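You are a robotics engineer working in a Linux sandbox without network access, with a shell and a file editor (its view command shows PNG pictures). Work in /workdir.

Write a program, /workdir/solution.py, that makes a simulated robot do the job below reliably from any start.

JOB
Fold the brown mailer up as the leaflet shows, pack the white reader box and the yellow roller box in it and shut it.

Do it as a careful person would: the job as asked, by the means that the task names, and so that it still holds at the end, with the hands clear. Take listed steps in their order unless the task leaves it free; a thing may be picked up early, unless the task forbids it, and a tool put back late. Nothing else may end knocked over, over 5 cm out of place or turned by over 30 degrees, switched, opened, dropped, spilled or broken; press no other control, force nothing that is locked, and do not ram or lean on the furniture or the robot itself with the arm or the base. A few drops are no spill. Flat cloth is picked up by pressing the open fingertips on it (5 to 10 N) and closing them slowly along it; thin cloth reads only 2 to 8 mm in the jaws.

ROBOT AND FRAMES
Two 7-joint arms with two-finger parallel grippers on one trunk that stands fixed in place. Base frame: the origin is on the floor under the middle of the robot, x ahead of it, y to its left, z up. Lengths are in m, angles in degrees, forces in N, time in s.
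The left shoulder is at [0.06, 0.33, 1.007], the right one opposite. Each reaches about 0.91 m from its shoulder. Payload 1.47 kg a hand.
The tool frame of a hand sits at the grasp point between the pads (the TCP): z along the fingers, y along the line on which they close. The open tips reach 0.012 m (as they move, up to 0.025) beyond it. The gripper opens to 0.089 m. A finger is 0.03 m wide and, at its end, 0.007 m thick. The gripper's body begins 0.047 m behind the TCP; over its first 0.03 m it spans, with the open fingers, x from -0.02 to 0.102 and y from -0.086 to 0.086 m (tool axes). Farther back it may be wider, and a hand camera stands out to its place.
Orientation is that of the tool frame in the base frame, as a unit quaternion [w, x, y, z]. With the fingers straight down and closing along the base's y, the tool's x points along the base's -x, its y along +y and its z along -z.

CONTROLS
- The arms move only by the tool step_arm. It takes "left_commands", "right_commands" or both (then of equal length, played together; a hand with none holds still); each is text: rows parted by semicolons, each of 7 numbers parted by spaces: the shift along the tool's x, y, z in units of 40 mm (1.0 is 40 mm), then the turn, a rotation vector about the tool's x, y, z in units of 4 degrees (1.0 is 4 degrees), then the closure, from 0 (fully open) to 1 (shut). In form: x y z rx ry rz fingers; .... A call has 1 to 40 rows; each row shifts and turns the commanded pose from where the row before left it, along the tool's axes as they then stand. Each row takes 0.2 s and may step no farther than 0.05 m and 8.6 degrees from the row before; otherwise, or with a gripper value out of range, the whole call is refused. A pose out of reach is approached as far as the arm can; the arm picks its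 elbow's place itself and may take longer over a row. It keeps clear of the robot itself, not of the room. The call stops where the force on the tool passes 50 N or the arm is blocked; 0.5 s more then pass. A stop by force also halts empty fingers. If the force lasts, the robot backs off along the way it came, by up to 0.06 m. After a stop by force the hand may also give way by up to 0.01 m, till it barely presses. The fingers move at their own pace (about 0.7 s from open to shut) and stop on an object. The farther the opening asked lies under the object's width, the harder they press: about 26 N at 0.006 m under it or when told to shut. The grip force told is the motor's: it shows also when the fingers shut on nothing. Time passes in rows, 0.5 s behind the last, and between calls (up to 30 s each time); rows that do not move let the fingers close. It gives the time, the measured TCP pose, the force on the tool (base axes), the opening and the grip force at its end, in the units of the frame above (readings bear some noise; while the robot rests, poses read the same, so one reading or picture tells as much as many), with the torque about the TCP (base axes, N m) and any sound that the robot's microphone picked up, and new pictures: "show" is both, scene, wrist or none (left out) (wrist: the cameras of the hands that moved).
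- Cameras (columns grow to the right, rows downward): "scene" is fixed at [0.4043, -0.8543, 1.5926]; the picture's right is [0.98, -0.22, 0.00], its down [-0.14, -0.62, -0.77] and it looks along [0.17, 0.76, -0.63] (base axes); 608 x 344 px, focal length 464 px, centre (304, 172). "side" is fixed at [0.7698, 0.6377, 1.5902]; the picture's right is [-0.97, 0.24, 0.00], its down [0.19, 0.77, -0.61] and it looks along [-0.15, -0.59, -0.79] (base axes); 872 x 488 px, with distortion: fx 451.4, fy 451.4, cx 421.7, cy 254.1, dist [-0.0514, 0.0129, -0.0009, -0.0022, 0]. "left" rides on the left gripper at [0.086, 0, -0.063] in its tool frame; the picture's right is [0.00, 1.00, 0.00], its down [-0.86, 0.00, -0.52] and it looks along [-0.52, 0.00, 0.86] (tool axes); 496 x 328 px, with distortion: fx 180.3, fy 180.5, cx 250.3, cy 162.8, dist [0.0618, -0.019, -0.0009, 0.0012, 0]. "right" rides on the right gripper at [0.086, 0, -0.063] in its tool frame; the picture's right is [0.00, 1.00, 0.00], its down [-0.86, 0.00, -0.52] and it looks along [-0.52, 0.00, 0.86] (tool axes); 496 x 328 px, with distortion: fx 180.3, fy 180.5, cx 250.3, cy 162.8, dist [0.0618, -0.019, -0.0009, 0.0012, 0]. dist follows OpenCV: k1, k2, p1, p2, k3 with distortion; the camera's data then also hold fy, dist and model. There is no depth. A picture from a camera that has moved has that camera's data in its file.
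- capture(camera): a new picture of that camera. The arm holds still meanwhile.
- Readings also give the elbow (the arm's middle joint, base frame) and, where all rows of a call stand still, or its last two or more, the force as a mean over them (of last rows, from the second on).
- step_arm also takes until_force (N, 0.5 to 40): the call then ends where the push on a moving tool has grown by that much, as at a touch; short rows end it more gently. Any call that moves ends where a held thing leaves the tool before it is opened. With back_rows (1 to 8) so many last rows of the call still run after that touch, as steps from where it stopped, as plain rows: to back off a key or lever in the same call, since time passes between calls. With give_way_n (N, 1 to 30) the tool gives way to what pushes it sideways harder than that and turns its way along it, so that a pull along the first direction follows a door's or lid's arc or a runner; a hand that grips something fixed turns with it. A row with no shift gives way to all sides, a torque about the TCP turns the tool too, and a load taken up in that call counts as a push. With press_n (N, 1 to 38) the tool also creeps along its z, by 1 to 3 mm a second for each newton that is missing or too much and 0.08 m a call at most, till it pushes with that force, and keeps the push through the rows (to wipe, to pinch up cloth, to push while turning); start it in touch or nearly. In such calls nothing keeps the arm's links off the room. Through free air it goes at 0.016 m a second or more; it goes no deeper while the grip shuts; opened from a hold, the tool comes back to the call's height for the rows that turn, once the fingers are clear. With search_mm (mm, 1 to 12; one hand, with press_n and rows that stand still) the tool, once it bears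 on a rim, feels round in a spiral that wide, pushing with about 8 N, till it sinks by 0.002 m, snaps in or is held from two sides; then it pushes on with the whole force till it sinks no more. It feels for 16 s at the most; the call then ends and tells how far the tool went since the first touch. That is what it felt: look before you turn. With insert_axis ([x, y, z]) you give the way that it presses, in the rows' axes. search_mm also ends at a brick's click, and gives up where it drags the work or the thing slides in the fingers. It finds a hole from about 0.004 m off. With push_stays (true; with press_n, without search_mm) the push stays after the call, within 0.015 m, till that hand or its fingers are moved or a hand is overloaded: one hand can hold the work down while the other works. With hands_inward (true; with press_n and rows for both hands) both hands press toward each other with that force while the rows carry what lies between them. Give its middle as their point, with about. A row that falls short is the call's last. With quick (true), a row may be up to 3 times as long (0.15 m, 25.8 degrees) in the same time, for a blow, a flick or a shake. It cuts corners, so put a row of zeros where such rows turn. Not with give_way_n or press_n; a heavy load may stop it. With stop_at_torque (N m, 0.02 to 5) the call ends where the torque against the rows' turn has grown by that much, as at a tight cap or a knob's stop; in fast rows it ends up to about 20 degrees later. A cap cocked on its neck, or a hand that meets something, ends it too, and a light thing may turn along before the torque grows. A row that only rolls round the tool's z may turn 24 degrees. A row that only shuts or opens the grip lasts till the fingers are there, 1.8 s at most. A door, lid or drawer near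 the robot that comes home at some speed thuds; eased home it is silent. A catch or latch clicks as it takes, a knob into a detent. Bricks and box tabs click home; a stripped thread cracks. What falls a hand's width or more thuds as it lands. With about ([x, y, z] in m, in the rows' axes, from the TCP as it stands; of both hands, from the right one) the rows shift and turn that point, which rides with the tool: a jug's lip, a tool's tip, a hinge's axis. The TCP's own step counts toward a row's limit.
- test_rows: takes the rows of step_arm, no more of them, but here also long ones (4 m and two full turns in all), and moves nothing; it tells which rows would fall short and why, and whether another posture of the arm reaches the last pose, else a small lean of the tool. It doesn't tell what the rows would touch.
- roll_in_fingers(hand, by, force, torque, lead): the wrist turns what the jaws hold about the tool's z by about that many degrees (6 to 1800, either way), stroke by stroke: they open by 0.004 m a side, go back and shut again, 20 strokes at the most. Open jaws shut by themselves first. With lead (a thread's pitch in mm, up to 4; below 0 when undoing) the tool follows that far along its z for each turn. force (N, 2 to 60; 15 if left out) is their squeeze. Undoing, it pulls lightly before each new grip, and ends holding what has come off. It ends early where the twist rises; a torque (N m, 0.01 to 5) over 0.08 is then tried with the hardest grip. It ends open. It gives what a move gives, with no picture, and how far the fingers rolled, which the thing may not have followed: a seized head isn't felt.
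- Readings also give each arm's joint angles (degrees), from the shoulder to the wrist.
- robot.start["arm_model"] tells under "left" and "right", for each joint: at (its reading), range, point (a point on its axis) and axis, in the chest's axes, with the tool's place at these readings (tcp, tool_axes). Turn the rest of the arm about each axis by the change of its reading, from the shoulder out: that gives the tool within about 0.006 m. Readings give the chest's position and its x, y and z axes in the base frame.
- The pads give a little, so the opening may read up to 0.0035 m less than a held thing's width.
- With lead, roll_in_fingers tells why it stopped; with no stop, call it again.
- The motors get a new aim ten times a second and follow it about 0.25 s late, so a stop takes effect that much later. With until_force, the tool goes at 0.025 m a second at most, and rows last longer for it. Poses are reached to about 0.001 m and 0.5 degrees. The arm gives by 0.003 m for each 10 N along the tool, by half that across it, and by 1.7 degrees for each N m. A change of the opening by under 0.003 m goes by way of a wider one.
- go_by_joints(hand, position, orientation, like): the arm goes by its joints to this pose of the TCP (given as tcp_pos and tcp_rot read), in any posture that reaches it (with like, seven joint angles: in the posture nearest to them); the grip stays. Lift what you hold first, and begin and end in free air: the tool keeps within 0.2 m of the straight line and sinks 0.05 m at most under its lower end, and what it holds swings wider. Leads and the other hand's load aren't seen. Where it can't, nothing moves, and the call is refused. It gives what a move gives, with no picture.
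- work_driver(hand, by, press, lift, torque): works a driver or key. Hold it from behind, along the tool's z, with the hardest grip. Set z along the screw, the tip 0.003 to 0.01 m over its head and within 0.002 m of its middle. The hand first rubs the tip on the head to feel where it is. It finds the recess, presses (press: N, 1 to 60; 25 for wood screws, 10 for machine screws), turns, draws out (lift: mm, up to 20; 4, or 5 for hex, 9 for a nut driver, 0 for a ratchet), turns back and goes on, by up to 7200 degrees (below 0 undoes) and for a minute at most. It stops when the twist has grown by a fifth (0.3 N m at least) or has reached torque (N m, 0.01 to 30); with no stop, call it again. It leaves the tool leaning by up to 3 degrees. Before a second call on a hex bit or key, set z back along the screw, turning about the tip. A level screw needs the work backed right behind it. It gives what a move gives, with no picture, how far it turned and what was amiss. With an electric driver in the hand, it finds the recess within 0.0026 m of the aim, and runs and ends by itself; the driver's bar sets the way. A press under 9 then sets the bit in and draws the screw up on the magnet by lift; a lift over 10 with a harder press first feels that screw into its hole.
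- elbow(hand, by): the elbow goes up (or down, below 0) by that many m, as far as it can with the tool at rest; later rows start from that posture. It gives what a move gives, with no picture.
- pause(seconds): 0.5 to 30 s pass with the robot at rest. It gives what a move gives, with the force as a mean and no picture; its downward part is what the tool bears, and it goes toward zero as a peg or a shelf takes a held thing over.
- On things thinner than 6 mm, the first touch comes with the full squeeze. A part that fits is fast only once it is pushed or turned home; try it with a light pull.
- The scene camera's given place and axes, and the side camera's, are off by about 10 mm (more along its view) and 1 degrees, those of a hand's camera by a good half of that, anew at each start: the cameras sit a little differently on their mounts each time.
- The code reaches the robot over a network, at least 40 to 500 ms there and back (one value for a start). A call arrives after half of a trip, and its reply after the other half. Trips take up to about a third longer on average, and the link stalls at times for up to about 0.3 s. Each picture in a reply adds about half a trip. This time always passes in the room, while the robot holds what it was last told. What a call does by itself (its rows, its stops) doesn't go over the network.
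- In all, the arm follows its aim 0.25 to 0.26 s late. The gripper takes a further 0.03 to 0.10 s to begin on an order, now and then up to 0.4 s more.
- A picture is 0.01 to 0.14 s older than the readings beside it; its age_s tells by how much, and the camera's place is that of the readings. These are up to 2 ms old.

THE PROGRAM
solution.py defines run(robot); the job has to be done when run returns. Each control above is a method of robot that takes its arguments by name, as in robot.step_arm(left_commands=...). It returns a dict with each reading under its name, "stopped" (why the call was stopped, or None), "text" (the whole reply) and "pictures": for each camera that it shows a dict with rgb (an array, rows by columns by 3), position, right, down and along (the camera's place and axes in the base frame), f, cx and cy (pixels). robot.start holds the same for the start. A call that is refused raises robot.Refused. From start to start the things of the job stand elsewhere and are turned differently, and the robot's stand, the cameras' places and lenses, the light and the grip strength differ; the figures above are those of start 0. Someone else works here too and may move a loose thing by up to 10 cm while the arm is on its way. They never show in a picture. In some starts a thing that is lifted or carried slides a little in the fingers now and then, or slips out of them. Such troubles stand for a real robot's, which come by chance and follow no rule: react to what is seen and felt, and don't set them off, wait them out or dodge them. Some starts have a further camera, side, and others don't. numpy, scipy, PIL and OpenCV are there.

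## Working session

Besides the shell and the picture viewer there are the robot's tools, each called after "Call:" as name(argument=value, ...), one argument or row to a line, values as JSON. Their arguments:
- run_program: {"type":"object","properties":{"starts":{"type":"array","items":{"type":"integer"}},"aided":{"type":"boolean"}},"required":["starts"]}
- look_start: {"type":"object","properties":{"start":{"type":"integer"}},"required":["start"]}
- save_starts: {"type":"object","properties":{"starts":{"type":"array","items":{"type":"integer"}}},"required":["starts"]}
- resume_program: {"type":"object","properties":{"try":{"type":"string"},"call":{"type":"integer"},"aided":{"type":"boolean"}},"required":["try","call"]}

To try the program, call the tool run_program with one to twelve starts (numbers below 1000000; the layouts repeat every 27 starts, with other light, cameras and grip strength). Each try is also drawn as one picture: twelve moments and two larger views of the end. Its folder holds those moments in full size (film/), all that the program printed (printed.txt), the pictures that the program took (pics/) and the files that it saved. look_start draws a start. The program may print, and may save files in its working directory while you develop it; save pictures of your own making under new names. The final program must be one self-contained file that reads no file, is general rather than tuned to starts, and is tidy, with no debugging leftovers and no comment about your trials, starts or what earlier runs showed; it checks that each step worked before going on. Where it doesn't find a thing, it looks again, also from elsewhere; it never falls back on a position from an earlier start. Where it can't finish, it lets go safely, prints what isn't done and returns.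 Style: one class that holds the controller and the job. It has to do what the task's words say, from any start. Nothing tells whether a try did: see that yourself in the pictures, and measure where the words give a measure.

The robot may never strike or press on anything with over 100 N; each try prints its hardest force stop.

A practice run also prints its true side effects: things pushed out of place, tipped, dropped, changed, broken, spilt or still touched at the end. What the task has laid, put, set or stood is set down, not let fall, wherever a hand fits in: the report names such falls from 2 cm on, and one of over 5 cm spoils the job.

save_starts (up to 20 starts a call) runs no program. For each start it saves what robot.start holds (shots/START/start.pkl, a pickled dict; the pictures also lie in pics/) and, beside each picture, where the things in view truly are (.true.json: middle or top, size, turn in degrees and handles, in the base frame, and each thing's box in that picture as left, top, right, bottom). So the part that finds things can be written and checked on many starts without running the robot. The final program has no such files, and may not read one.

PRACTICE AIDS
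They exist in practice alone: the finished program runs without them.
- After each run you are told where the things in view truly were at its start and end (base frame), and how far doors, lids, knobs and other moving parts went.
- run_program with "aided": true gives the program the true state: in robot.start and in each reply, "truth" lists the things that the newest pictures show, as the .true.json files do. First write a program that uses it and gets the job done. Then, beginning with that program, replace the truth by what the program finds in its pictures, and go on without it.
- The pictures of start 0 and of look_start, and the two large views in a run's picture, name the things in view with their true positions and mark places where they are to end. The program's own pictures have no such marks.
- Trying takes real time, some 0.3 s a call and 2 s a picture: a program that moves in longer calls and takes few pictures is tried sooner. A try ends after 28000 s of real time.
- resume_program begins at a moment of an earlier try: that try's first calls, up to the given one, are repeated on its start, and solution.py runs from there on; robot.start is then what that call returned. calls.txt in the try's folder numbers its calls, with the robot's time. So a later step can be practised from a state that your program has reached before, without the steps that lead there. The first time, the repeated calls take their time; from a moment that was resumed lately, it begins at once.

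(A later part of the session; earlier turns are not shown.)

```bash
cd /workdir; cat src/20_vision.py src/30_search.py src/40_slide.py
```

```text
    # ---------------------------------------------------------------- pictures

    def view(self, camera, picture):
        """A picture with its camera's data, sorted by colour into card, bench and the rest."""
        red, green, blue = cv2.split(cv2.GaussianBlur(picture['rgb'].astype(np.float32), (0, 0), 0.6))
        light = red + green + blue + 15
        warmth, greenness = (red - blue) / light, (green - (red + blue) / 2) / light
        card = (warmth > 0.06) & (warmth < 0.32) & (np.abs(greenness) < 0.045)
        hue = (blue - green) / np.maximum(green - red, 1)
        bench = (green - red > 0.06 * light) & (np.abs(hue - 0.2) < 0.7) & (light > 100)
        bench &= np.abs(hue - np.median(np.r_[hue[bench], 0.2])) < 0.12 + 0.03 * light / np.maximum(green - red, 1)
        window = np.ones((5, 5), np.uint8)
        return dict(
            camera=camera, rgb=picture['rgb'], card=card, bench=bench, dark=light < 130,
            white=(np.abs(warmth) < 0.06) & (np.abs(greenness) < 0.03) & (light > 220),
            yellow=(warmth > 0.12) & (greenness > 0.045),
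            level=red - blue - (cv2.dilate(red - blue, window) + cv2.erode(red - blue, window)) / 2,
            position=np.array(picture['position']) * 1000,
            axes=np.column_stack([picture['right'], picture['down'], picture['along']]),
            focal=np.array([picture['f'], picture.get('fy', picture['f'])]),
            centre=np.array([picture['cx'], picture['cy']]), dist=picture.get('dist', np.zeros(5)))

    def shots(self, *sides):
        """New views from the cameras of these hands."""
        return [self.view(HAND[side], self.robot.capture(camera=HAND[side])['pictures'][HAND[side]])
                for side in sides]

    def project(self, view, points, mount=None):
        """Pixels of points of the robot's frame, allowing for how the camera really sits on its mount."""
        mount = self.mount[view['camera']] if mount is None else mount
        local = ((points - view['position']) @ view['axes'] - mount[:3])
        local = local @ Rotation.from_rotvec(mount[3:], degrees=True).as_matrix()
        flat = local[..., :2] / np.maximum(local[..., 2:], np.linalg.norm(local[..., :2], axis=-1)[..., None] / 1.9)
        x, y = flat[..., 0], flat[..., 1]
        k1, k2, p1, p2, k3 = view['dist']
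        square = x * x + y * y
        radial = 1 + square * (k1 + square * (k2 + square * k3))
        bent = np.stack([x * radial + 2 * p1 * x * y + p2 * (square + 2 * x * x),
                         y * radial + 2 * p2 * x * y + p1 * (square + 2 * y * y)], -1)
        return bent * view['focal'] + view['centre']

    @staticmethod
    def sample(image, pixels, outside=0.0):
        pixels = np.asarray(pixels, np.float32)
        table = pixels.reshape(len(pixels), -1, 2)
        values = cv2.remap(image.astype(np.float32), table[..., 0], table[..., 1], cv2.INTER_LINEAR,
                           borderMode=cv2.BORDER_CONSTANT, borderValue=outside)
        return values.reshape(pixels.shape[:-1])

    # ---------------------------------------------------------------- the card model

    def state(self):
        return dict(self.angle, x=self.origin[0], y=self.origin[1], yaw=self.yaw)

    def adopt(self, state):
        self.angle = {name: float(state[name]) for name in PANELS}
        self.set_frame((state['x'], state['y']), state['yaw'])

    @staticmethod
    def placed(state):
        """For each panel, the turn and the shift that take it from the flat blank into the robot's frame."""
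        frames = {}
        for name, (parent, crease, (out_u, out_v), _) in PANELS.items():
            turn, shift = frames[parent] if parent else (yawed(state['yaw']), np.array([state['x'], state['y'], BENCH]))
            fold, pivot = rotation((out_v, -out_u, 0), state[name]), np.array([*crease, CARD / 2])
            frames[name] = turn @ fold, shift + turn @ (pivot - fold @ pivot)
        return frames

    def rims(self, state):
        """Points along the rims of all panels, the rims' directions, and the panels' normals."""
        frames = self.placed(state)
        parts = [(RIMS[name][0] @ turn.T + shift, RIMS[name][1] @ turn.T,
                  np.broadcast_to(turn[:, 2], RIMS[name][0].shape)) for name, (turn, shift) in frames.items()]
        return [np.vstack(part) for part in zip(*parts)]

    def silhouette(self, view, state, swell=1):
        points, _, normals = self.rims(state)
        mask = np.zeros(view['card'].shape, np.uint8)
        ends = np.cumsum([len(RIMS[name][0]) for name in PANELS])[:-1]
        for face in (-CARD / 2, CARD / 2):
            for outline in np.split(self.project(view, points + face * normals), ends):
                cv2.fillPoly(mask, [np.int32(np.round(outline * 8))], 1, shift=3)
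        return cv2.dilate(mask, np.ones((swell, swell), np.uint8))

    def overlap(self, views, state):
        """How much card, less how much bench, the model covers."""
        total = 0
        for view in views:
            mask = self.silhouette(view, state) > 0
            total += 1.2 * view['card'][mask].sum() - 0.8 * view['bench'][mask].sum() - 0.2 * mask.sum()
        return total

    def match_outline(self, view, state, reach):
        """Pair points of the model's outline with the nearest border of the card in a view.

        Gives the points' numbers, faces, outward directions, partners and weights, and how many showed at all."""
        points, tangents, normals = self.rims(state)
        pixels = self.project(view, points)
        along = self.project(view, points + tangents) - pixels
        scale = np.linalg.norm(along, axis=1) + 1e-9
        outward = np.c_[along[:, 1], -along[:, 0]] / scale[:, None]
        lift = ((self.project(view, points + normals * CARD / 2) - pixels) * outward).sum(1)
        steps = np.abs(lift)[:, None, None] + np.array([1.6, 3.2])[:, None]
        mask = self.silhouette(view, state)
        ahead, behind = (self.sample(mask, pixels[:, None] + way * steps * outward[:, None], 0.5).mean(1)
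                         for way in (1, -1))
        index = np.flatnonzero((np.minimum(ahead, behind) < 0.05) & (np.maximum(ahead, behind) > 0.95))
        if not len(index):
            return None
        way = np.sign(behind - ahead)[index]
        outward, face = outward[index] * way[:, None], np.sign(lift[index] * way) * CARD / 2
        pixels = pixels[index] + outward * np.abs(lift[index])[:, None]

        limit = np.maximum(reach * view['focal'][0] / np.linalg.norm(points[index] - view['position'], axis=1), 2)
        span = np.ceil(min(limit.max(), 25)) + 2
        offsets = np.arange(-span, span + 0.1, 0.5)
        probes = pixels[:, None] + offsets[:, None] * outward[:, None]
        level, card, bench, dark = (self.sample(view[name], probes, outside) for name, outside in
                                    (('level', 0), ('card', 0), ('bench', 0), ('dark', 1)))
        before, after = level[:, 4:-5], level[:, 5:-4]
        border = (before > 0) & (after <= 0) & (card[:, :-9] > 0.5) & (card[:, 9:] < 0.5)
        weight = border * np.where(bench[:, 9:] > 0.5, 1.0, np.where(dark[:, 9:] > 0.3, 0.0, 0.25))
        place = offsets[4:-5] + 0.5 * before / np.where(border, before - after, 1)
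        merit = weight * np.maximum(1 - 0.8 * np.abs(place) / limit[:, None], 0) * (np.abs(place) < limit[:, None])
        best = np.arange(len(index)), merit.argmax(1)
        hit = merit[best] > 0
        middle = len(offsets) // 2
        showing = ((card + bench)[:, [middle - 5, middle + 5]] > 0.5).all(1) | hit
        partners = pixels + place[best][:, None] * outward
        weight = weight[best] * np.minimum(4 * scale[index], 2) / 2
        return index[hit], face[hit], outward[hit], partners[hit], weight[hit], showing.sum()

    def fit(self, views, state, spread, calibrate=False, reaches=(12, 8, 5, 3, 2, 2), prior=None):
        """Refine the values named in spread, which says how far off each may be, till the outlines agree.

        Gives the new state, the share of the visible outline that agrees, and what doubt remains in each value."""
        state, prior, names = dict(state), prior or state, list(spread)
        cameras = sorted({view['camera'] for view in views}) if calibrate else []
        sigma = np.r_[list(spread.values()), [6, 6, 6, 0.7, 0.7, 0.7] * len(cameras)]
        for reach in reaches:
            offset = np.concatenate([[state[name] - prior[name] for name in names]]
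                                    + [self.mount[camera] for camera in cameras])
            normal, gradient = np.diag(sigma ** -2.0), -offset / sigma ** 2
            models = [self.rims(state)] + [self.rims(dict(state, **{name: state[name] + 0.1})) for name in names]
            agreeing, showing = 0, 1
            for view in views:
                pairs = self.match_outline(view, state, reach)
                if pairs is None or not len(pairs[0]):
                    continue
                index, face, outward, partners, weight, shown = pairs
                points = [model[0][index] + face[:, None] * model[2][index] for model in models]
                pixels = self.project(view, points[0])
                moved = [self.project(view, other) for other in points[1:]]
                for camera in cameras:
                    moved += [self.project(view, points[0], self.mount[camera] + step)
                              if camera == view['camera'] else pixels for step in 0.1 * np.eye(6)]
                jacobian = ((np.array(moved) - pixels) * outward).sum(2).T / 0.1
                error = ((partners - pixels) * outward).sum(1)
                pixel = np.linalg.norm(points[0] - view['position'], axis=1) / view['focal'][0]
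                noise = np.hypot(0.5, 0.5 / pixel)
                weight = weight / (1 + (error / (noise * reach / 2)) ** 2) / noise ** 2 / 6
                normal = normal + jacobian.T @ (jacobian * weight[:, None])
                gradient = gradient + jacobian.T @ (weight * error)
                agreeing, showing = agreeing + (np.abs(error) < 2.5 * noise).sum(), showing + shown
            change = np.linalg.solve(normal, gradient)
            for name, step in zip(names, change):
                state[name] += step
            for camera, step in zip(cameras, change[len(names):].reshape(-1, 6)):
                self.mount[camera] = self.mount[camera] + step
        return state, agreeing / showing, dict(zip(names, np.sqrt(np.diag(np.linalg.inv(normal)))))

    def find_blank(self, views):
        """Place and yaw at which the flat blank's shape best matches the card seen on the bench."""
        grid = self.bench_grid(6, CARD)
        evidence = sum(self.sample(view['card'] * 1.0 - view['bench'], self.project(view, grid)) for view in views)
        evidence = np.pad(np.clip(evidence, -1, 1), 50).astype(np.float32)
        best = (0, None)
        for yaw in range(-180, 180, 4):
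            shape = np.zeros((101, 101), np.uint8)
            for panel in PANELS.values():
                corners = np.array(panel[3]) @ yawed(yaw)[:2, :2].T / 6 + 50
                cv2.fillPoly(shape, [np.int32(np.round(corners[:, ::-1]))], 1)
            template = 2.0 * shape - cv2.dilate(shape, np.ones((7, 7), np.uint8))
            score = cv2.matchTemplate(evidence, template.astype(np.float32), cv2.TM_CCORR) / shape.sum()
            cell = np.unravel_index(score.argmax(), score.shape)
            if score[cell] > best[0]:
                best = score[cell], dict({name: 0.0 for name in PANELS}, x=grid[cell][0], y=grid[cell][1], yaw=yaw)
        return best[1] if best[0] > 0.75 else None

    @staticmethod
    def bench_grid(cell, height=0.0):
        x, y = np.meshgrid(np.arange(*AREA[0], cell), np.arange(*AREA[1], cell), indexing='ij')
        return np.stack([x, y, np.full(x.shape, BENCH + height)], -1)

    def climb(self, views, state):
        """Shift and turn the model for as long as it covers more card, in ever smaller steps."""
        best = self.overlap(views, state)
        for step in (48, 24, 12, 6):
            for _ in range(8):
                trials = [dict(state, x=state['x'] + step * x, y=state['y'] + step * y, yaw=state['yaw'] + step * yaw / 4)
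                          for x, y, yaw in np.vstack([np.eye(3), -np.eye(3)])]
                scores = [self.overlap(views, trial) for trial in trials]
                if max(scores) <= best:
                    break
                best, state = max(scores), trials[int(np.argmax(scores))]
        return state

    def look(self, *folded):
        """Find the mailer again from where the hands are, and measure the named panels. Tells whether it has moved."""
        views, expected = self.shots(RIGHT, LEFT), self.state()
        spread = {name: 8 if name in folded else 0.1 if name == 'base' else 2 for name in PANELS}
        spread.update(x=8, y=8, yaw=3)
        for search in (False, True):
            state = self.climb(views, expected) if search else expected
            for name in folded:
                state = max((dict(state, **{name: angle}) for angle in np.arange(0, 121, 6)),
                            key=lambda trial: self.overlap(views, trial) - 4 * abs(trial[name] - expected[name]))
            state, quality, _ = self.fit(views, state, spread)
            if quality > 0.8:
                break
        if quality < 0.6:
            raise RuntimeError('the mailer does not look as it should')
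        self.adopt(state)
        shift = np.hypot(state['x'] - expected['x'], state['y'] - expected['y'])
        return shift > 5 or abs(state['yaw'] - expected['yaw']) > 2.5

    def check(self, **least):
        """Measure panels, named with underscores, and make sure that each is folded at least so far."""
        least = {name.replace('_', ' '): angle for name, angle in least.items()}
        self.look(*least)
        for name, angle in least.items():
            if self.angle[name] < angle:
                raise RuntimeError('the %s stands at only %.0f degrees' % (name, self.angle[name]))

    def survey(self):
        """Look at the bench from four sides. Finds the flat blank, and by it how the cameras sit on their mounts."""
        for middle, rise in (((450, 0), 0), ((480, 0), 50), ((450, 120), 30), ((450, -120), 30)):
            self.set_frame(middle, -90)
            views = []
            for u, v, z, camera in ((170, 20, 300, -90), (170, 120, 300, -180), (130, 60, 250, 90), (110, 60, 190, 0)):
                stations = {side: self.at((u, v, z + rise), downward(camera), side=side) for side in HAND}
                if views:
                    self.move({side: [station] for side, station in stations.items()})
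                else:
                    for side, station in stations.items():
                        self.swing(side, station)
                views += self.shots(RIGHT, LEFT)
            self.mount = {hand: np.zeros(6) for hand in HAND.values()}
            state = self.find_blank(views)
            if state:
                state, quality, _ = self.fit(views, state, dict(x=30, y=30, yaw=10), True, (20, 14, 10, 6, 4, 3, 2, 2))
                if quality > 0.88:
                    self.adopt(state)
                    return views
        raise RuntimeError('no flat blank is in sight')

    def clear_ground(self, views, grid):
        """Where some view shows bench or mailer, so that nothing stands there."""
        return np.max([self.sample(view['bench'] | view['card'] & (self.silhouette(view, self.state(), 5) > 0),
                                   self.project(view, grid)) for view in views], 0)

    def find_box(self, name, views):
        """Middle, yaw and size, as it lies, of one of the things to pack, or None."""
        colour, share, (length, width, height), _ = GOODS[name]
        best = (1.6, None)
        for size, handicap in (((length, width, height), 0), ((length, height, width), 0.1)):
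            grid = self.bench_grid(2, size[2] / 2)
            clear = self.clear_ground(views, grid)
            own, seen = np.sum([[self.sample(mask, self.project(view, grid)) for mask in (view[colour], ~view['dark'])]
                                for view in views], 0)
            own /= np.maximum(seen, 0.5)
            for yaw in range(0, 180, 5):
                core, near, far = (self.rectangle(np.array(size[:2]) + margin, yaw) for margin in (0, 4, 20))
                core, ring = core / core.sum(), (far - near) / (far - near).sum()
                score = cv2.filter2D(clear, -1, ring - core) + np.minimum(cv2.filter2D(own, -1, core) / share, 1)
                cell = np.unravel_index(score.argmax(), score.shape)
                if score[cell] - handicap > best[0]:
                    best = score[cell] - handicap, dict(middle=grid[cell], yaw=yaw, size=size, score=score[cell])
        return best[1]

    @staticmethod
    def rectangle(size, yaw):
        """A turned rectangle on a grid of 2 mm."""
        cells = np.moveaxis(np.mgrid[-60:61:2, -60:61:2], 0, -1) @ yawed(yaw)[:2, :2]
        return np.clip((size / 2 - np.abs(cells)) / 2 + 0.5, 0, 1).prod(-1).astype(np.float32)

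    # ---------------------------------------------------------------- placing the blank

    def map_bench(self, views):
        """Cells of 5 mm on which something stands, and the x of the bench's front edge."""
        grid = self.bench_grid(5)
        clear = ndimage.binary_closing(self.clear_ground(views, grid) > 0.5, np.ones((2, 2)))
        labels, _ = ndimage.label(clear)
        clear = labels == np.argmax(np.bincount(labels[clear]))
        edge = np.median(grid[clear.argmax(0), 0, 0][np.abs(grid[0, :, 1]) < 400])
        return ~clear & (grid[..., 0] > edge + 15), edge

    @staticmethod
    def footprint(yaw, extra=()):
        """Cells of 5 mm that the turned blank covers, with further outlines."""
        shape = np.zeros((131, 131), np.uint8)
        for outline in [panel[3] for panel in PANELS.values()] + list(extra):
            corners = np.array(outline) @ yawed(yaw)[:2, :2].T / 5 + 65
            cv2.fillPoly(shape, [np.int32(np.round(corners[:, ::-1]))], 1)
        return shape.astype(np.float32)

    def plan_route(self, blocked, edge):
        """Poses along which the blank slides, clear of other things, to where both arms can fold it."""
        yaws = self.yaw - wrap(self.yaw + 90, 4) + np.arange(0, 360, 4)
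        near = cv2.GaussianBlur(blocked.astype(np.float32), (0, 0), 1.2)
        crowding, cramped = (np.array([cv2.filter2D(near, -1, self.footprint(yaw, extra))[::2, ::2] for yaw in yaws])
                             for extra in ((), ELBOW_ROOM))
        yaw, x, y = np.meshgrid(yaws, np.arange(*AREA[0], 10), np.arange(*AREA[1], 10), indexing='ij')
        nearest_notch = x - NOTCH[1] * sind(yaw) - NOTCH[0] * np.abs(cosd(yaw))
        toll = 1 + crowding + (np.maximum(edge + 70 - x, 0) + np.maximum(max(320, edge + 25) - nearest_notch, 0)) / 4
        awkward = (30 * np.maximum(np.abs(wrap(yaw + 90 - y / 12)) - 2, 0) + 15 * np.abs(wrap(yaw + 90))
                   + 5 * np.maximum(np.abs(y) - 40, 0) + 8 * np.maximum(np.abs(x - 480) - 20, 0))
        nodes = np.arange(toll.size).reshape(toll.shape)
        links = [(nodes, np.roll(nodes, 1, 0)), (nodes[:, 1:], nodes[:, :-1]), (nodes[..., 1:], nodes[..., :-1])]
        first, second = (np.concatenate([link[end].ravel() for link in links]) for end in (0, 1))
        graph = sparse.coo_matrix((2 * (toll.flat[first] + toll.flat[second]), (first, second)), (toll.size,) * 2)
        start = np.argmin(np.hypot(x - self.origin[0], y - self.origin[1]) + np.abs(wrap(yaw - self.yaw)))
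        spent, before = dijkstra(graph, directed=False, indices=start, return_predecessors=True)
        path = [np.argmin(spent + (awkward + 25 * cramped + 80 * toll).ravel())]
        while path[0] != start:
            path.insert(0, before[path[0]])
        route = np.c_[x.flat[path], y.flat[path], np.unwrap(yaw.flat[path], period=360)].astype(float)
        route[:, 2] += self.yaw - route[0, 2] - wrap(self.yaw - route[0, 2])
        route[0] = *self.origin[:2], self.yaw
        return ndimage.gaussian_filter1d(np.pad(route, ((2, 2), (0, 0)), 'edge'), 1, 0, mode='nearest')

    def swept(self, route):
        """Cells of 5 mm that the blank passes over on a route, and that the hands need at its end."""
        area = np.zeros(self.bench_grid(5).shape[:2], np.float32)
        for index, (x, y, yaw) in enumerate(route):
            shape = self.footprint(yaw, ELBOW_ROOM if index == len(route) - 1 else ())
            shift = np.array([[1, 0, (y - AREA[1][0]) / 5 - 65], [0, 1, (x - AREA[0][0]) / 5 - 65]])
            area = np.maximum(area, cv2.warpAffine(shape, shift, area.shape[::-1]))
        return area > 0.5

    def covered(self, box, margin):
        """Cells of 5 mm within a margin of a box."""
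        local = (self.bench_grid(5) - box['middle']) @ yawed(box['yaw'])
        return (np.abs(local[..., :2]) < np.array(box['size'][:2]) / 2 + margin).all(-1)

    def in_notch(self, pose, notch, camera, out=0, z=0.4):
        """Waypoint with the shut fingers in the notch between an ear and a wing, for the blank at a pose."""
        return self.at((NOTCH[0] + out, NOTCH[1] + out / 3, z), downward(camera), side=notch, place=pose)

    def wrist_roll(self, side, waypoint):
        """Bearing of the hand's camera from the way out from its shoulder; the wrist ends near 175 either way."""
        outward, camera = waypoint[0] - self.shoulder(side), waypoint[1][:, 0]
        return wrap(np.degrees(np.arctan2(camera[1], camera[0]) - np.arctan2(outward[1], outward[0])))

    def slide(self, route):
        """Set a finger into the notch on each side of the blank and carry it along a route between them."""
        route = np.vstack([[*self.origin[:2], route[0, 2] + wrap(self.yaw - route[0, 2])], route[1:]])
        facing = RIGHT if sind(np.mean(route[:, 2])) < 0 else LEFT
        grips = {}
        for side in HAND:
            rolls = [abs(self.wrist_roll(side, self.in_notch(pose, side * facing, 0))) for pose in route]
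            grips[side] = side * facing, 0 if max(rolls) < 160 else 180
            self.swing(side, self.in_notch(route[0], *grips[side], 40, 160))
        self.move({side: [self.in_notch(route[0], *grip, 9, 110)] for side, grip in grips.items()})
        if self.look():
            raise RuntimeError('the blank has been moved')
        start = *self.origin[:2], route[0, 2] + wrap(self.yaw - route[0, 2])
        self.move({side: [self.in_notch(start, *grip, 9, z) for z in (70, 35, 15, 6, 1.5)]
                   for side, grip in grips.items()})
        self.move({side: [self.here(side)] * 5 for side in HAND}, press_n=3)
        for side in HAND:
            if self.tip(side)[2] > 1.6:
                raise RuntimeError('the %s finger missed its notch' % HAND[side])
        heights = {side: self.aim[side][0][2] - self.in_notch(start, *grips[side], z=0)[0][2] for side in HAND}
        self.move({side: [self.in_notch(pose, *grip, z=heights[side]) for pose in (start, *route[1:])]
                   for side, grip in grips.items()}, press_n=3)
        self.move({side: [self.in_notch(route[-1], *grip, out, z) for out, z in ((8, 1), (9, 20), (9, 110), (40, 160))]
                   for side, grip in grips.items()})
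        self.set_frame(route[-1][:2], route[-1][2])
        self.look()
        if np.linalg.norm(self.origin[:2] - route[-1][:2]) > 15 or abs(wrap(self.yaw - route[-1][2])) > 4:
            raise RuntimeError('the blank did not follow the fingers')

    def place_blank(self):
        """Bring the blank square in front of the robot, after taking the things to pack out of its way."""
        views = self.survey()
        blocked, edge = self.map_bench(views)
        self.boxes = {name: self.find_box(name, views) for name in GOODS}
        found = {name: box for name, box in self.boxes.items() if box}
        fixed = blocked.copy()
        for box in found.values():
            fixed &= ~self.covered(box, 12)
        route = self.plan_route(np.maximum(fixed, 0.15 * blocked), edge)
        self.blocked, self.reserved = fixed, self.swept(route) | (self.bench_grid(5)[..., 0] < edge)
        for name, box in found.items():
            if (self.reserved & self.covered(box, 2)).any():
                self.set_aside(name, *self.pick_up(name))
        if np.abs((route[-1] - route[0]) / (12, 12, 3)).max() > 1:
            turned_about = np.flatnonzero(np.diff(sind(route[:, 2]) < 0))
            cut = turned_about[-1] + 1 if len(turned_about) else 0
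            for leg in (route[:cut + 1], route[cut:]):
                if len(leg) > 1:
                    self.slide(leg)
```

```bash
cd /workdir; cat src/60_pack.py src/70_shut.py src/90_run.py dev_tail.py lg.py
```

```text
    # ---------------------------------------------------------------- packing

    @staticmethod
    def over_bench(point, camera, rise, width, lean, tilt=0):
        """Waypoint with the lowest corner of the open fingertips just over a point of the bench, plus a rise.

        The point and the camera's bearing are in the robot's frame."""
        axes = yawed(camera) @ rotation((1, 0, 0), tilt) @ downward(0, lean, 0)
        height = max(2.5 + 15 * sind(abs(lean)) + (width / 2 + 4.6) * sind(abs(tilt)), 6.5) + rise
        closure = closure_for(width)
        return np.array([point[0], point[1], BENCH + height]) - axes[:, 2] * tip_reach(closure), axes, closure

    def clearance(self, waypoint):
        """How far a hand stays from the mailer and from other things, which are taken to be as tall as they are wide."""
        middles = waypoint[0] + HAND_SPHERES[:, :3] @ waypoint[1].T
        to_card = np.linalg.norm(middles[:, None] - self.rims(self.state())[0], axis=2).min(1)
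        heights = 6 * ndimage.distance_transform_edt(self.blocked) + 20 * self.blocked
        cells = (middles[:, :2] - (AREA[0][0], AREA[1][0])) / 5
        over = middles[:, 2] - BENCH - ndimage.map_coordinates(heights, cells.T, order=1, mode='nearest')
        return (np.minimum(to_card, over) - HAND_SPHERES[:, 3]).min()

    def choose_grasp(self, box):
        """Hand, camera bearing, lean and tilt with which a box can be gripped across its width."""
        nearer = RIGHT if box['middle'][1] < self.origin[1] else LEFT
        for side in (nearer, -nearer):
            for lean, tilt, skew in GRASPS:
                for camera in sorted((box['yaw'] + skew, box['yaw'] + skew + 180), key=cosd):
                    low, high = (self.over_bench(box['middle'], camera, rise, 50, lean, tilt) for rise in (0, 90))
                    if abs(self.wrist_roll(side, low)) < 168 and self.clearance(low) > 3 and all(
                            self.posture(side, (position + (position - self.shoulder(side)) / 60, axes))[1] < 1
                            for position, axes, _ in (low, high)):
                        return side, camera, lean, tilt
        raise RuntimeError('the box is out of reach')

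    def swivel(self, side, start, end):
        """Waypoints from one to another, with the wrist rolling the way that its range allows."""
        bearings = [np.degrees(np.arctan2(axes[1, 0], axes[0, 0])) for _, axes, _ in (start, end)]
        roll = self.wrist_roll(side, end) - self.wrist_roll(side, start)
        turn = roll + wrap(bearings[1] - bearings[0] - roll)
        return [(start[0] + (end[0] - start[0]) * share,
                 yawed(turn * share) @ blend(start[1], yawed(-turn) @ end[1], share), end[2])
                for share in np.linspace(0, 1, 2 + int(abs(turn) // 34))[1:]]

    def search_box(self, name):
        """Look for a box in the mailer and on both sides of it."""
        for side in HAND:
            self.ready(side, 0)
        for stations in (((110, -40, 0), (240, 120, 90)), ((350, -60, 0), (350, 150, 60))):
            views = []
            for u, v, camera in stations:
                self.move({side: [self.at((u, v, 270), downward(camera), side=side)] for side in HAND})
                views += self.shots(RIGHT, LEFT)
            self.boxes[name] = self.find_box(name, views)
            if self.boxes[name]:
                break
        for side in HAND:
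            self.park(side, 260)
        if not self.boxes[name]:
            raise RuntimeError('the %s is not in sight' % name)

    def pick_up(self, name):
        """Look at a box from above, grip it and lift it. Gives the hand and its lean."""
        for _ in range(4):
            if not self.boxes[name]:
                self.search_box(name)
            expected = self.boxes[name]
            side, camera, lean, tilt = self.choose_grasp(expected)
            self.park(-side, 260)
            self.park(side, 280)
            above = self.over_bench(expected['middle'], camera, 90, JAWS, lean, tilt)
            self.move({side: self.swivel(side, self.here(side), self.shifted(above, (0, 0, 70))) + [above]})
            box = self.boxes[name] = self.find_box(name, self.shots(side))
            if box and np.linalg.norm(box['middle'] - expected['middle']) < 20 > abs(wrap(box['yaw'] - expected['yaw'], 180)):
                camera += wrap(box['yaw'] - expected['yaw'], 180)
                width = box['size'][1]

                def around(rise, gap):
                    return self.over_bench(box['middle'], camera, rise, width + gap, lean, tilt)

                self.move({side: [around(rise, 18) for rise in (60, 40, box['size'][2] + 4)]})
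                self.move({side: [around(0, 18)]}, until_force=8)
                if not self.reading['stopped']:
                    self.move({side: [around(0, gap) for gap in (8, 2, -8, -8)]})
                    self.move({side: [self.here(side, (0, 0, rise)) for rise in (5, 20, 42)]})
                    if abs(self.opening(side) - width) < 5:
                        return side, lean
                self.boxes[name] = None
                self.move({side: [self.here(side, closure=closure_for(width + 18))] * 2})
            self.move({side: [self.here(side, (0, 0, 110))]})
        raise RuntimeError('the %s could not be picked up' % name)

    def carry(self, name, side, path):
        """Take the held box along waypoints, and make sure that it is still held."""
        self.move({side: [(position, axes, self.closure[side]) for position, axes, _ in path]})
        if abs(self.opening(side) - self.boxes[name]['size'][1]) > 4:
            self.boxes[name] = None
            raise RuntimeError('the %s has slipped from the fingers' % name)

    def set_down(self, name, side, point, camera, lean):
        """Lower the held box till it stands, let go of it and lift the hand."""
        width = self.boxes[name]['size'][1]
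        self.carry(name, side, [self.over_bench(point, camera, rise, width, lean) for rise in (45, 25, 14)])
        self.move({side: [self.over_bench(point, camera, -2, width, lean)[:2] + (self.closure[side],)]}, until_force=4)
        self.move({side: [self.here(side, (0, 0, rise), closure_for(width + 10)) for rise in (0, 0, 1, 25, 60, 110)]})
        self.boxes[name] = dict(self.boxes[name], middle=np.array([*point[:2], BENCH + 9]), yaw=camera)

    def set_aside(self, name, side, lean):
        """Put the held box on the nearest free spot that its hand reaches well."""
        grid, taken = self.bench_grid(5), self.blocked | self.reserved
        for other, box in self.boxes.items():
            if box and other != name:
                taken = taken | self.covered(box, 5)
        room = 5 * ndimage.distance_transform_edt(~taken)
        reach = np.linalg.norm((grid - self.shoulder(side))[..., :2], axis=-1)
        cost = (np.linalg.norm(grid - self.boxes[name]['middle'], axis=-1) + 30 * np.maximum(58 - room, 0)
                + 5 * np.maximum(np.abs(reach - 490) - 150, 0))
        spot = grid[np.unravel_index(cost.argmin(), cost.shape)]
        outward = spot - self.shoulder(side)
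        camera = np.degrees(np.arctan2(outward[1], outward[0])) + np.clip(self.wrist_roll(side, self.here(side)), -150, 150)
        self.carry(name, side, self.swivel(side, self.here(side), self.over_bench(spot, camera, 45, 40, lean)))
        self.set_down(name, side, spot, camera, lean)

    def packed(self, name):
        box = self.boxes[name]
        return box is not None and (np.abs(self.axes.T @ (box['middle'] - self.origin))[:2] < (80, 45)).all()

    def pack(self, name):
        """Fetch a box, carry it round the raised lid and set it down in the mailer."""
        if not self.boxes[name]:
            self.search_box(name)
        if self.packed(name):
            return
        side, lean = self.pick_up(name)
        if lean < 10:
            self.set_aside(name, side, lean)
            side, lean = self.pick_up(name)
        camera, u = self.yaw - 90, GOODS[name][3]

        def over(point, rise, turn=0):
            return self.over_bench(self.origin + self.axes @ (*point, 0), camera - side * turn, rise, 40, lean)

        start_u, start_v, _ = self.tip(side)
        path = [self.here(side, (np.sign(start_u) * max(270 - abs(start_u), 0) if start_v > 0 else 0, 0, 0))]
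        path += self.swivel(side, path[0], over((np.sign(start_u) * 250, -40), 50, 35))
        self.carry(name, side, path + [over((np.sign(start_u) * 170, -20), 85, 20), over((u, -10), 85)])
        self.look()
        self.set_down(name, side, self.origin + self.axes @ (u, 3, 0), camera, lean)
        self.move({side: [self.at((u, 20, 190), downward(-90, 8, -90), 0)]})
        self.boxes[name] = self.find_box(name, self.shots(side))
        self.move({side: [self.station(side, -120, 260)]})
        if not self.packed(name):
            raise RuntimeError('the %s is not to be seen in the mailer' % name)

    # ---------------------------------------------------------------- lid

    def lid_lean(self):
        return np.clip(self.angle['back wall'] + self.angle['lid'] - 90, -5, 15)

    def fold_tuck_flap(self):
        """Pinch the tuck flap from the side and turn it far over."""
        def pinching(angle, u, closure):
            crease = on_lid(lean, 0, LID)
            return self.turned(self.at(crease + (u, 0, 28), sideways((1, 0, 0), (0, 0, -1)), closure),
                               crease, (1, 0, 0), lean + angle)

        self.hold_side_wall(LEFT)
        self.ready(RIGHT, 0)
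        self.look('lid')
        lean, start = self.lid_lean(), self.angle['tuck flap']
        self.swing(RIGHT, pinching(start, 200, 0.5))
        self.move({RIGHT: [pinching(start, u, closure) for u, closure in ((110, 0.5), (66, 0.5), (66, 1), (66, 1))]})
        if not 1.2 < self.opening(RIGHT) < 6:
            raise RuntimeError('the right hand missed the tuck flap')
        self.strokes(RIGHT, [pinching(angle, 66, 1) for angle in np.linspace(start, 110, 15)],
                     [pinching(angle, 66, 1) for angle in np.linspace(102, 60, 6)]
                     + [pinching(60, u, 0.7) for u in (66, 66, 160)] + [pinching(30, 200, 1)])
        self.angle['tuck flap'] = 52
        self.ready(RIGHT, 0)
        self.check(tuck_flap=38)

    def fold_wing(self, side):
        """Sweep a wing of the lid far in."""
        def behind(angle, shift=(0, 0, 0)):
            axes = sideways((*heading(np.interp(angle, [0, 60, 150], [20, 5, -20])), 0.4), (0, 0, 1))
            radius = np.interp(angle, [0, 60, 120], [42, 40, 38])
            tipped = lean + np.interp(angle, [0, 30, 90, 150], [0, 7, 0, -7])
            point = on_lid(tipped, WING_U + radius * cosd(angle), 56, radius * sind(angle))
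            push = on_lid(tipped, -sind(angle), 0, cosd(angle)) - on_lid(tipped, 0, 0)
            return self.at(touching(point, push, axes) + shift, axes, side=side)

        if self.holds[side]:
            self.release(side)
        self.hold_side_wall(-side)
        self.ready(side, 180)
        self.look('lid')
        lean, name = self.lid_lean(), HAND[side] + ' lid wing'
        self.strokes(side, [behind(0, shift) for shift in ((70, 15, 40), (30, 15, 0), (0, 12, 0))],
                     [behind(angle) for angle in (*range(0, 136, 15), 152)],
                     [behind(angle) for angle in (135, 120, 100, 80, 60)]
                     + [behind(60, shift) for shift in ((60, -20, 20), (110, -20, 50))])
        self.angle[name] = 80
        self.park(side)
        self.check(**{name: 68})

    def lean_on_left_wall(self, u):
        """Press on the left wall's top with the leaning fingers, whose side then funnels the wing in from u."""
        height = RIM_Z + (SIDE_U + 1.2 - u) * sind(28) / cosd(28)
        self.move({LEFT: [self.at((u + out, -3, height + rise), downward(0, 28, 0), 1, (-15, 0, 0), LEFT)
                          for out, rise in ((12, 8), (0, 3))]})
        self.press(LEFT, 15)
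        self.holds[LEFT] = 'wall top'

    def shut_lid(self):
        """Bring the lid down with the open jaws astride its corner, so that wing and tuck flap go in with it."""
        def at_wing(angle, length, u, width, gap=0):
            axes = downward(40, 22, 0)
            point = on_lid(angle, u - width * axes[0, 1], length, -1.3 - gap)
            return self.at(point, axes, closure_for(width), (-15, -width / 2, 0))

        def at_corner(length, u, width, axes):
            return self.at(on_lid(54, u, length, -1.3), axes, closure_for(width), (-15, -width / 2, 0))

        def at_flap(angle, bend, radius):
            back = on_lid(angle, 45, 68, -1.3)
            span = on_lid(angle, 45, LID + radius * cosd(bend) + 1.3 * sind(bend),
                          radius * sind(bend) - 1.3 * cosd(bend)) - back
            width = np.linalg.norm(span)
            return self.at(back, downward(0, np.degrees(np.arctan2(-span[2], -span[1])), -90), closure_for(width),
                           (0, -width / 2, 0))

        def on_top(angle, length, lean):
            return self.at(on_lid(angle, 30, length, -1.3), downward(0, lean, 90), 0.35, (0, -33.5 if lean > 0 else -29, 0))

        for side in HAND:
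            if self.holds[side]:
                self.release(side)
            self.ready(side, 0)
        self.look('lid')
        self.move({LEFT: [self.at((u, -3, z), downward(0, 28, 0), 1, (-15, 0, 0), LEFT) for u, z in ((170, 120), (125, 80))]})
        self.lean_on_left_wall(85)
        start = at_wing(self.lid_lean(), 78, 125, 85, 10)
        self.strokes(RIGHT, [self.shifted(start, shift) for shift in ((40, 0, 90), (10, 0, 40), (0, 0, 0))],
                     [at_wing(*step) for step in ((10, 76, 110, 70), (18, 72, 97, 58), (26, 66, 88, 52), (34, 60, 84, 50),
                                                  (40, 57, 84, 50))],
                     [at_wing(angle, 56, 84, 48) for angle in (44, 48, 51, 54)],
                     [at_corner(60, 55, 70, downward(40, 18, 10)), at_corner(66, 55, 88, downward(35, 14, 60)),
                      at_corner(68, 50, 88, downward(18, 15, 90)), at_corner(68, 35, 88, downward(0, 15, 90))],
                     [at_flap(54, bend, radius) for bend, radius in ((55, 44), (70, 42), (85, 40), (100, 38), (115, 36))],
                     [at_flap(*step) for step in ((57, 115, 35), (60, 115, 34), (63, 113, 32), (66, 110, 30), (69, 106, 28))])
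        self.lean_on_left_wall(93)
        self.strokes(RIGHT, [on_top(*step) for step in ((70, 72, -8), (74, 76, 5), (80, 80, 14), (86, 84, 18), (90, 86, 18),
                                                        (93, 86, 18))],
                     [on_top(angle, 86, 18) for angle in (90, 85, 75)])
        self.move({RIGHT: [self.here(RIGHT, (30, 0, 90))]})
        self.angle.update({'lid': 90, 'tuck flap': 88, 'left lid wing': 89, 'right lid wing': 89})
        self.park(RIGHT)
        self.release(LEFT)
        self.check(lid=84, front_wall=80)

    # ---------------------------------------------------------------- the job

    def stages(self):
        return [
            ('place the blank', self.place_blank),
            ('fold up the front wall', self.fold_front_wall),
            ('start the back crease', self.start_back_crease),
            ('fold up the back wall', self.fold_back_wall),
            ('fold in the right ears', self.fold_ears, RIGHT),
            ('fold in the left ears', self.fold_ears, LEFT),
            ('raise the left side flap', self.raise_side, LEFT),
            ('raise the right side flap', self.raise_side, RIGHT),
            ('stand the walls upright', self.square_walls),
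            ('roll in the right wall', self.roll_right_side),
            ('roll in the left wall', self.roll_left_side),
            *(('pack the ' + name, self.pack, name) for name in GOODS),
            ('fold the tuck flap', self.fold_tuck_flap),
            ('fold the right wing', self.fold_wing, RIGHT),
            ('fold the left wing', self.fold_wing, LEFT),
            ('shut the lid', self.shut_lid),
        ]

    def let_go(self):
        """Take both hands off the work and up to their stations."""
        for side in sorted(HAND, key=lambda side: self.holds[side] is not None):
            try:
                self.release(side)
            except (RuntimeError, self.robot.Refused) as trouble:
                print('While letting go:', trouble)

    def attempt(self, what, stage, *arguments):
        """Carry out a stage; after a mishap let go and begin it again. Tells whether it has worked."""
        for _ in range(3):
            try:
                stage(*arguments)
                return True
            except (RuntimeError, self.robot.Refused) as trouble:
                print('Trying to %s: %s' % (what, trouble))
                self.let_go()
        return False

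    def run(self):
        stages = self.stages()
        for index, stage in enumerate(stages):
            if not self.attempt(*stage):
                print('Not done:', ', '.join(stage[0] for stage in stages[index:]))
                return
        print('The mailer is folded, packed and shut.')


def run(robot):
    MailerJob(robot).run()


# ---- development harness
import pickle, json, os, sys, time
np.set_printoptions(suppress=True, precision=1, linewidth=200)
class Quit(BaseException): pass
class Spy:
    def __init__(s, r): s.r = r; s.Refused = r.Refused; s.start = r.start; s.T = {}; s.new = {}
    def __getattr__(s, n):
        def f(**k):
            rep = getattr(s.r, n)(**k); t = rep.get('truth')
            if t is not None:
                for x in (t['things'] if isinstance(t, dict) else t): s.T[x['name']] = s.new[x['name']] = x
            return rep
        return f
LOG = open('log.txt', 'w')
def log(*a): print(*a, file=LOG, flush=True)
def short(n): return ''.join(w[0] for w in n.split()) if ' ' in n else n
class Dev(MailerJob):
    def where(s):
        f = sys._getframe(2)
        while f.f_code.co_name in ('move', 'push', 'press', 'settle', 'park', 'ready', 'check', 'carry', 'note', 'swing', 'strokes'): f = f.f_back
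        return '%s:%d' % (f.f_code.co_name, f.f_lineno)
    def true(s): return {n[13:]: x['now'] for n, x in s.robot.new.items() if 'now' in x and n.startswith('brown mailer')}
    def note(s, r):
        super().note(r); w = s.where()
        ex = [l[:170] for l in r['text'].split('\n') if 'reach' in l or l.startswith('heard') or 'stopped' in l]
        log('%6.1f' % r['clock'], w, *[f'{HAND[h][0].upper()} {s.tip(h)} {s.opening(h):.0f} F{s.force(h)}' for h in HAND],
            ' '.join('%s%.0f' % (short(n), a) for n, a in s.true().items() if abs(a) > .5), *['\n   !! ' + e for e in ex])
        s.robot.new.clear()
    def fit(s, *a, **k):
        r = super().fit(*a, **k); s.q = r[1]; s.doubt = r[2]; return r
    def look(s, *f):
        w = s.where(); s.robot.new.clear(); before = s.state()
        moved = False
        try: moved = super().look(*f); return moved
        except RuntimeError:
            if not (CHEAT and s.robot.new): raise
            return False
        finally:
            m = s.robot.new.get('brown mailer'); T = s.true()
            e = 'no truth (%.1f %.1f %.1f)' % (*s.origin[:2], s.yaw) if m is None else 'err %s %.1f at %.0f %.0f %.1f tilt %s' % ((s.axes.T @ (s.origin - np.array(m['centre']) * 1000))[:2], wrap(s.yaw - m['yaw']), *s.origin[:2], s.yaw, m['tilt'])
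            log('  LOOK', w, 'q%.2f' % s.q, e, ' '.join('%s%s%.0f/%s' % ('*' * (n in f), short(n), a, '%.0f' % T[n] if n in T else '') for n, a in s.angle.items() if n in f or (abs(a - T[n]) > 2 if n in T else False)))
            pickle.dump((before, s.state(), T, m, f, s.mount, s.reading['clock']), open('look_%05.1f.pkl' % s.reading['clock'], 'wb'))
            if CHEAT:
                if m is not None and m['tilt'] < 2 and (np.abs(s.origin[:2] - np.array(m['centre'][:2]) * 1000).max() > 3 or abs(wrap(s.yaw - m['yaw'])) > 1.6):
                    s.set_frame(np.array(m['centre'][:2]) * 1000, m['yaw']); log('   CHEAT pose')
                if m is not None and abs(s.angle['base'] - m['tilt']) > 4: s.angle['base'] = m['tilt']
                for n in T:
                    if abs(s.angle[n] - T[n]) > 6: s.angle[n] = T[n]
    def find_box(s, n, v):
        b = super().find_box(n, v); t = s.robot.T.get(n, {}); log('  BOX', n, b, t.get('centre'), t.get('yaw')); return b
    def choose_grasp(s, b):
        r = super().choose_grasp(b); log('  GRASP', r); return r
    def plan_route(s, b, e):
        r = super().plan_route(b, e); log('  ROUTE', e, r[0], r[-1], len(r)); pickle.dump((b, e, r, s.state(), s.mount), open('route.pkl', 'wb')); return r
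    def attempt(s, what, *a):
        i = [x[0] for x in s.stages()].index(what)
        if i < s.first: return True
        if i > LAST: raise Quit
        log('== STAGE', i, what, s.reading['clock'])
        pickle.dump({k: v for k, v in s.__dict__.items() if k not in ('robot', 'reading')} | dict(first=i), open('stage%d.pkl' % i, 'wb'))
        return super().attempt(what, *a)
    def let_go(s):
        log('== TROUBLE', repr(sys.exc_info()[1])); s.troubles += 1
        if s.troubles > TROUBLES: raise Quit
        super().let_go()
def run(robot):
    spy = Spy(robot)
    if RESUME:
        j = Dev.__new__(Dev); j.__dict__.update(pickle.load(open(RESUME, 'rb'))); j.robot = spy; j.reading = robot.start
    else:
        j = Dev(spy); j.first = 0
    j.troubles = 0
    try: j.run()
    except Quit: print('quit at', j.reading['clock'])
"""lg.py RUN_DIR t0 t1 [all|look] : compact view of log.txt"""
import sys,re
d,t0,t1=sys.argv[1],float(sys.argv[2]),float(sys.argv[3]); mode=sys.argv[4] if len(sys.argv)>4 else ''
t=0; prev={}; pa={}
for l in open('runs/'+d+'/log.txt'):
    m=re.match(r'\s*([\d.]+) (\S+) R \[(.*?)\] (\d+) F\[(.*?)\] L \[(.*?)\] (\d+) F\[(.*?)\] ?(.*)',l)
    if m:
        t=float(m[1]); out=[]
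        for h,(p,o,F) in (('R',m.group(3,4,5)),('L',m.group(6,7,8))):
            p=[float(x) for x in p.split()]; F=[float(x) for x in F.split()]; v=p+[float(o)]+[f/2.5 for f in F]
            if h not in prev or max(abs(a-b) for a,b in zip(v,prev[h]))>1.2:
                out.append('%s(%.0f %.0f %.0f)o%s'%(h,*p,o)+(' F%.0f,%.0f,%.0f'%tuple(F) if max(map(abs,F))>1.9 else '')); prev[h]=v
        for k,a in re.findall(r'([a-z]+)(-?\d+)',m[9]):
            if abs(int(a)-pa.get(k,0))>1: out.append(k+a); pa[k]=int(a)
        if t0<=t<=t1 and mode!='look' and (mode=='all' or not m[2].startswith(('survey','release')) and re.search(r' F|[a-z]{2}-?\d',' '.join(out))): print('%.0f'%t,m[2].split(':')[0][:9]+':'+m[2].split(':')[1],*out)
    elif t0<=t<=t1 and not (mode=='nolook' and 'LOOK' in l): print(re.sub(r'\s+',' ',l.replace('np.float32','').replace('array',''))[:190])
```

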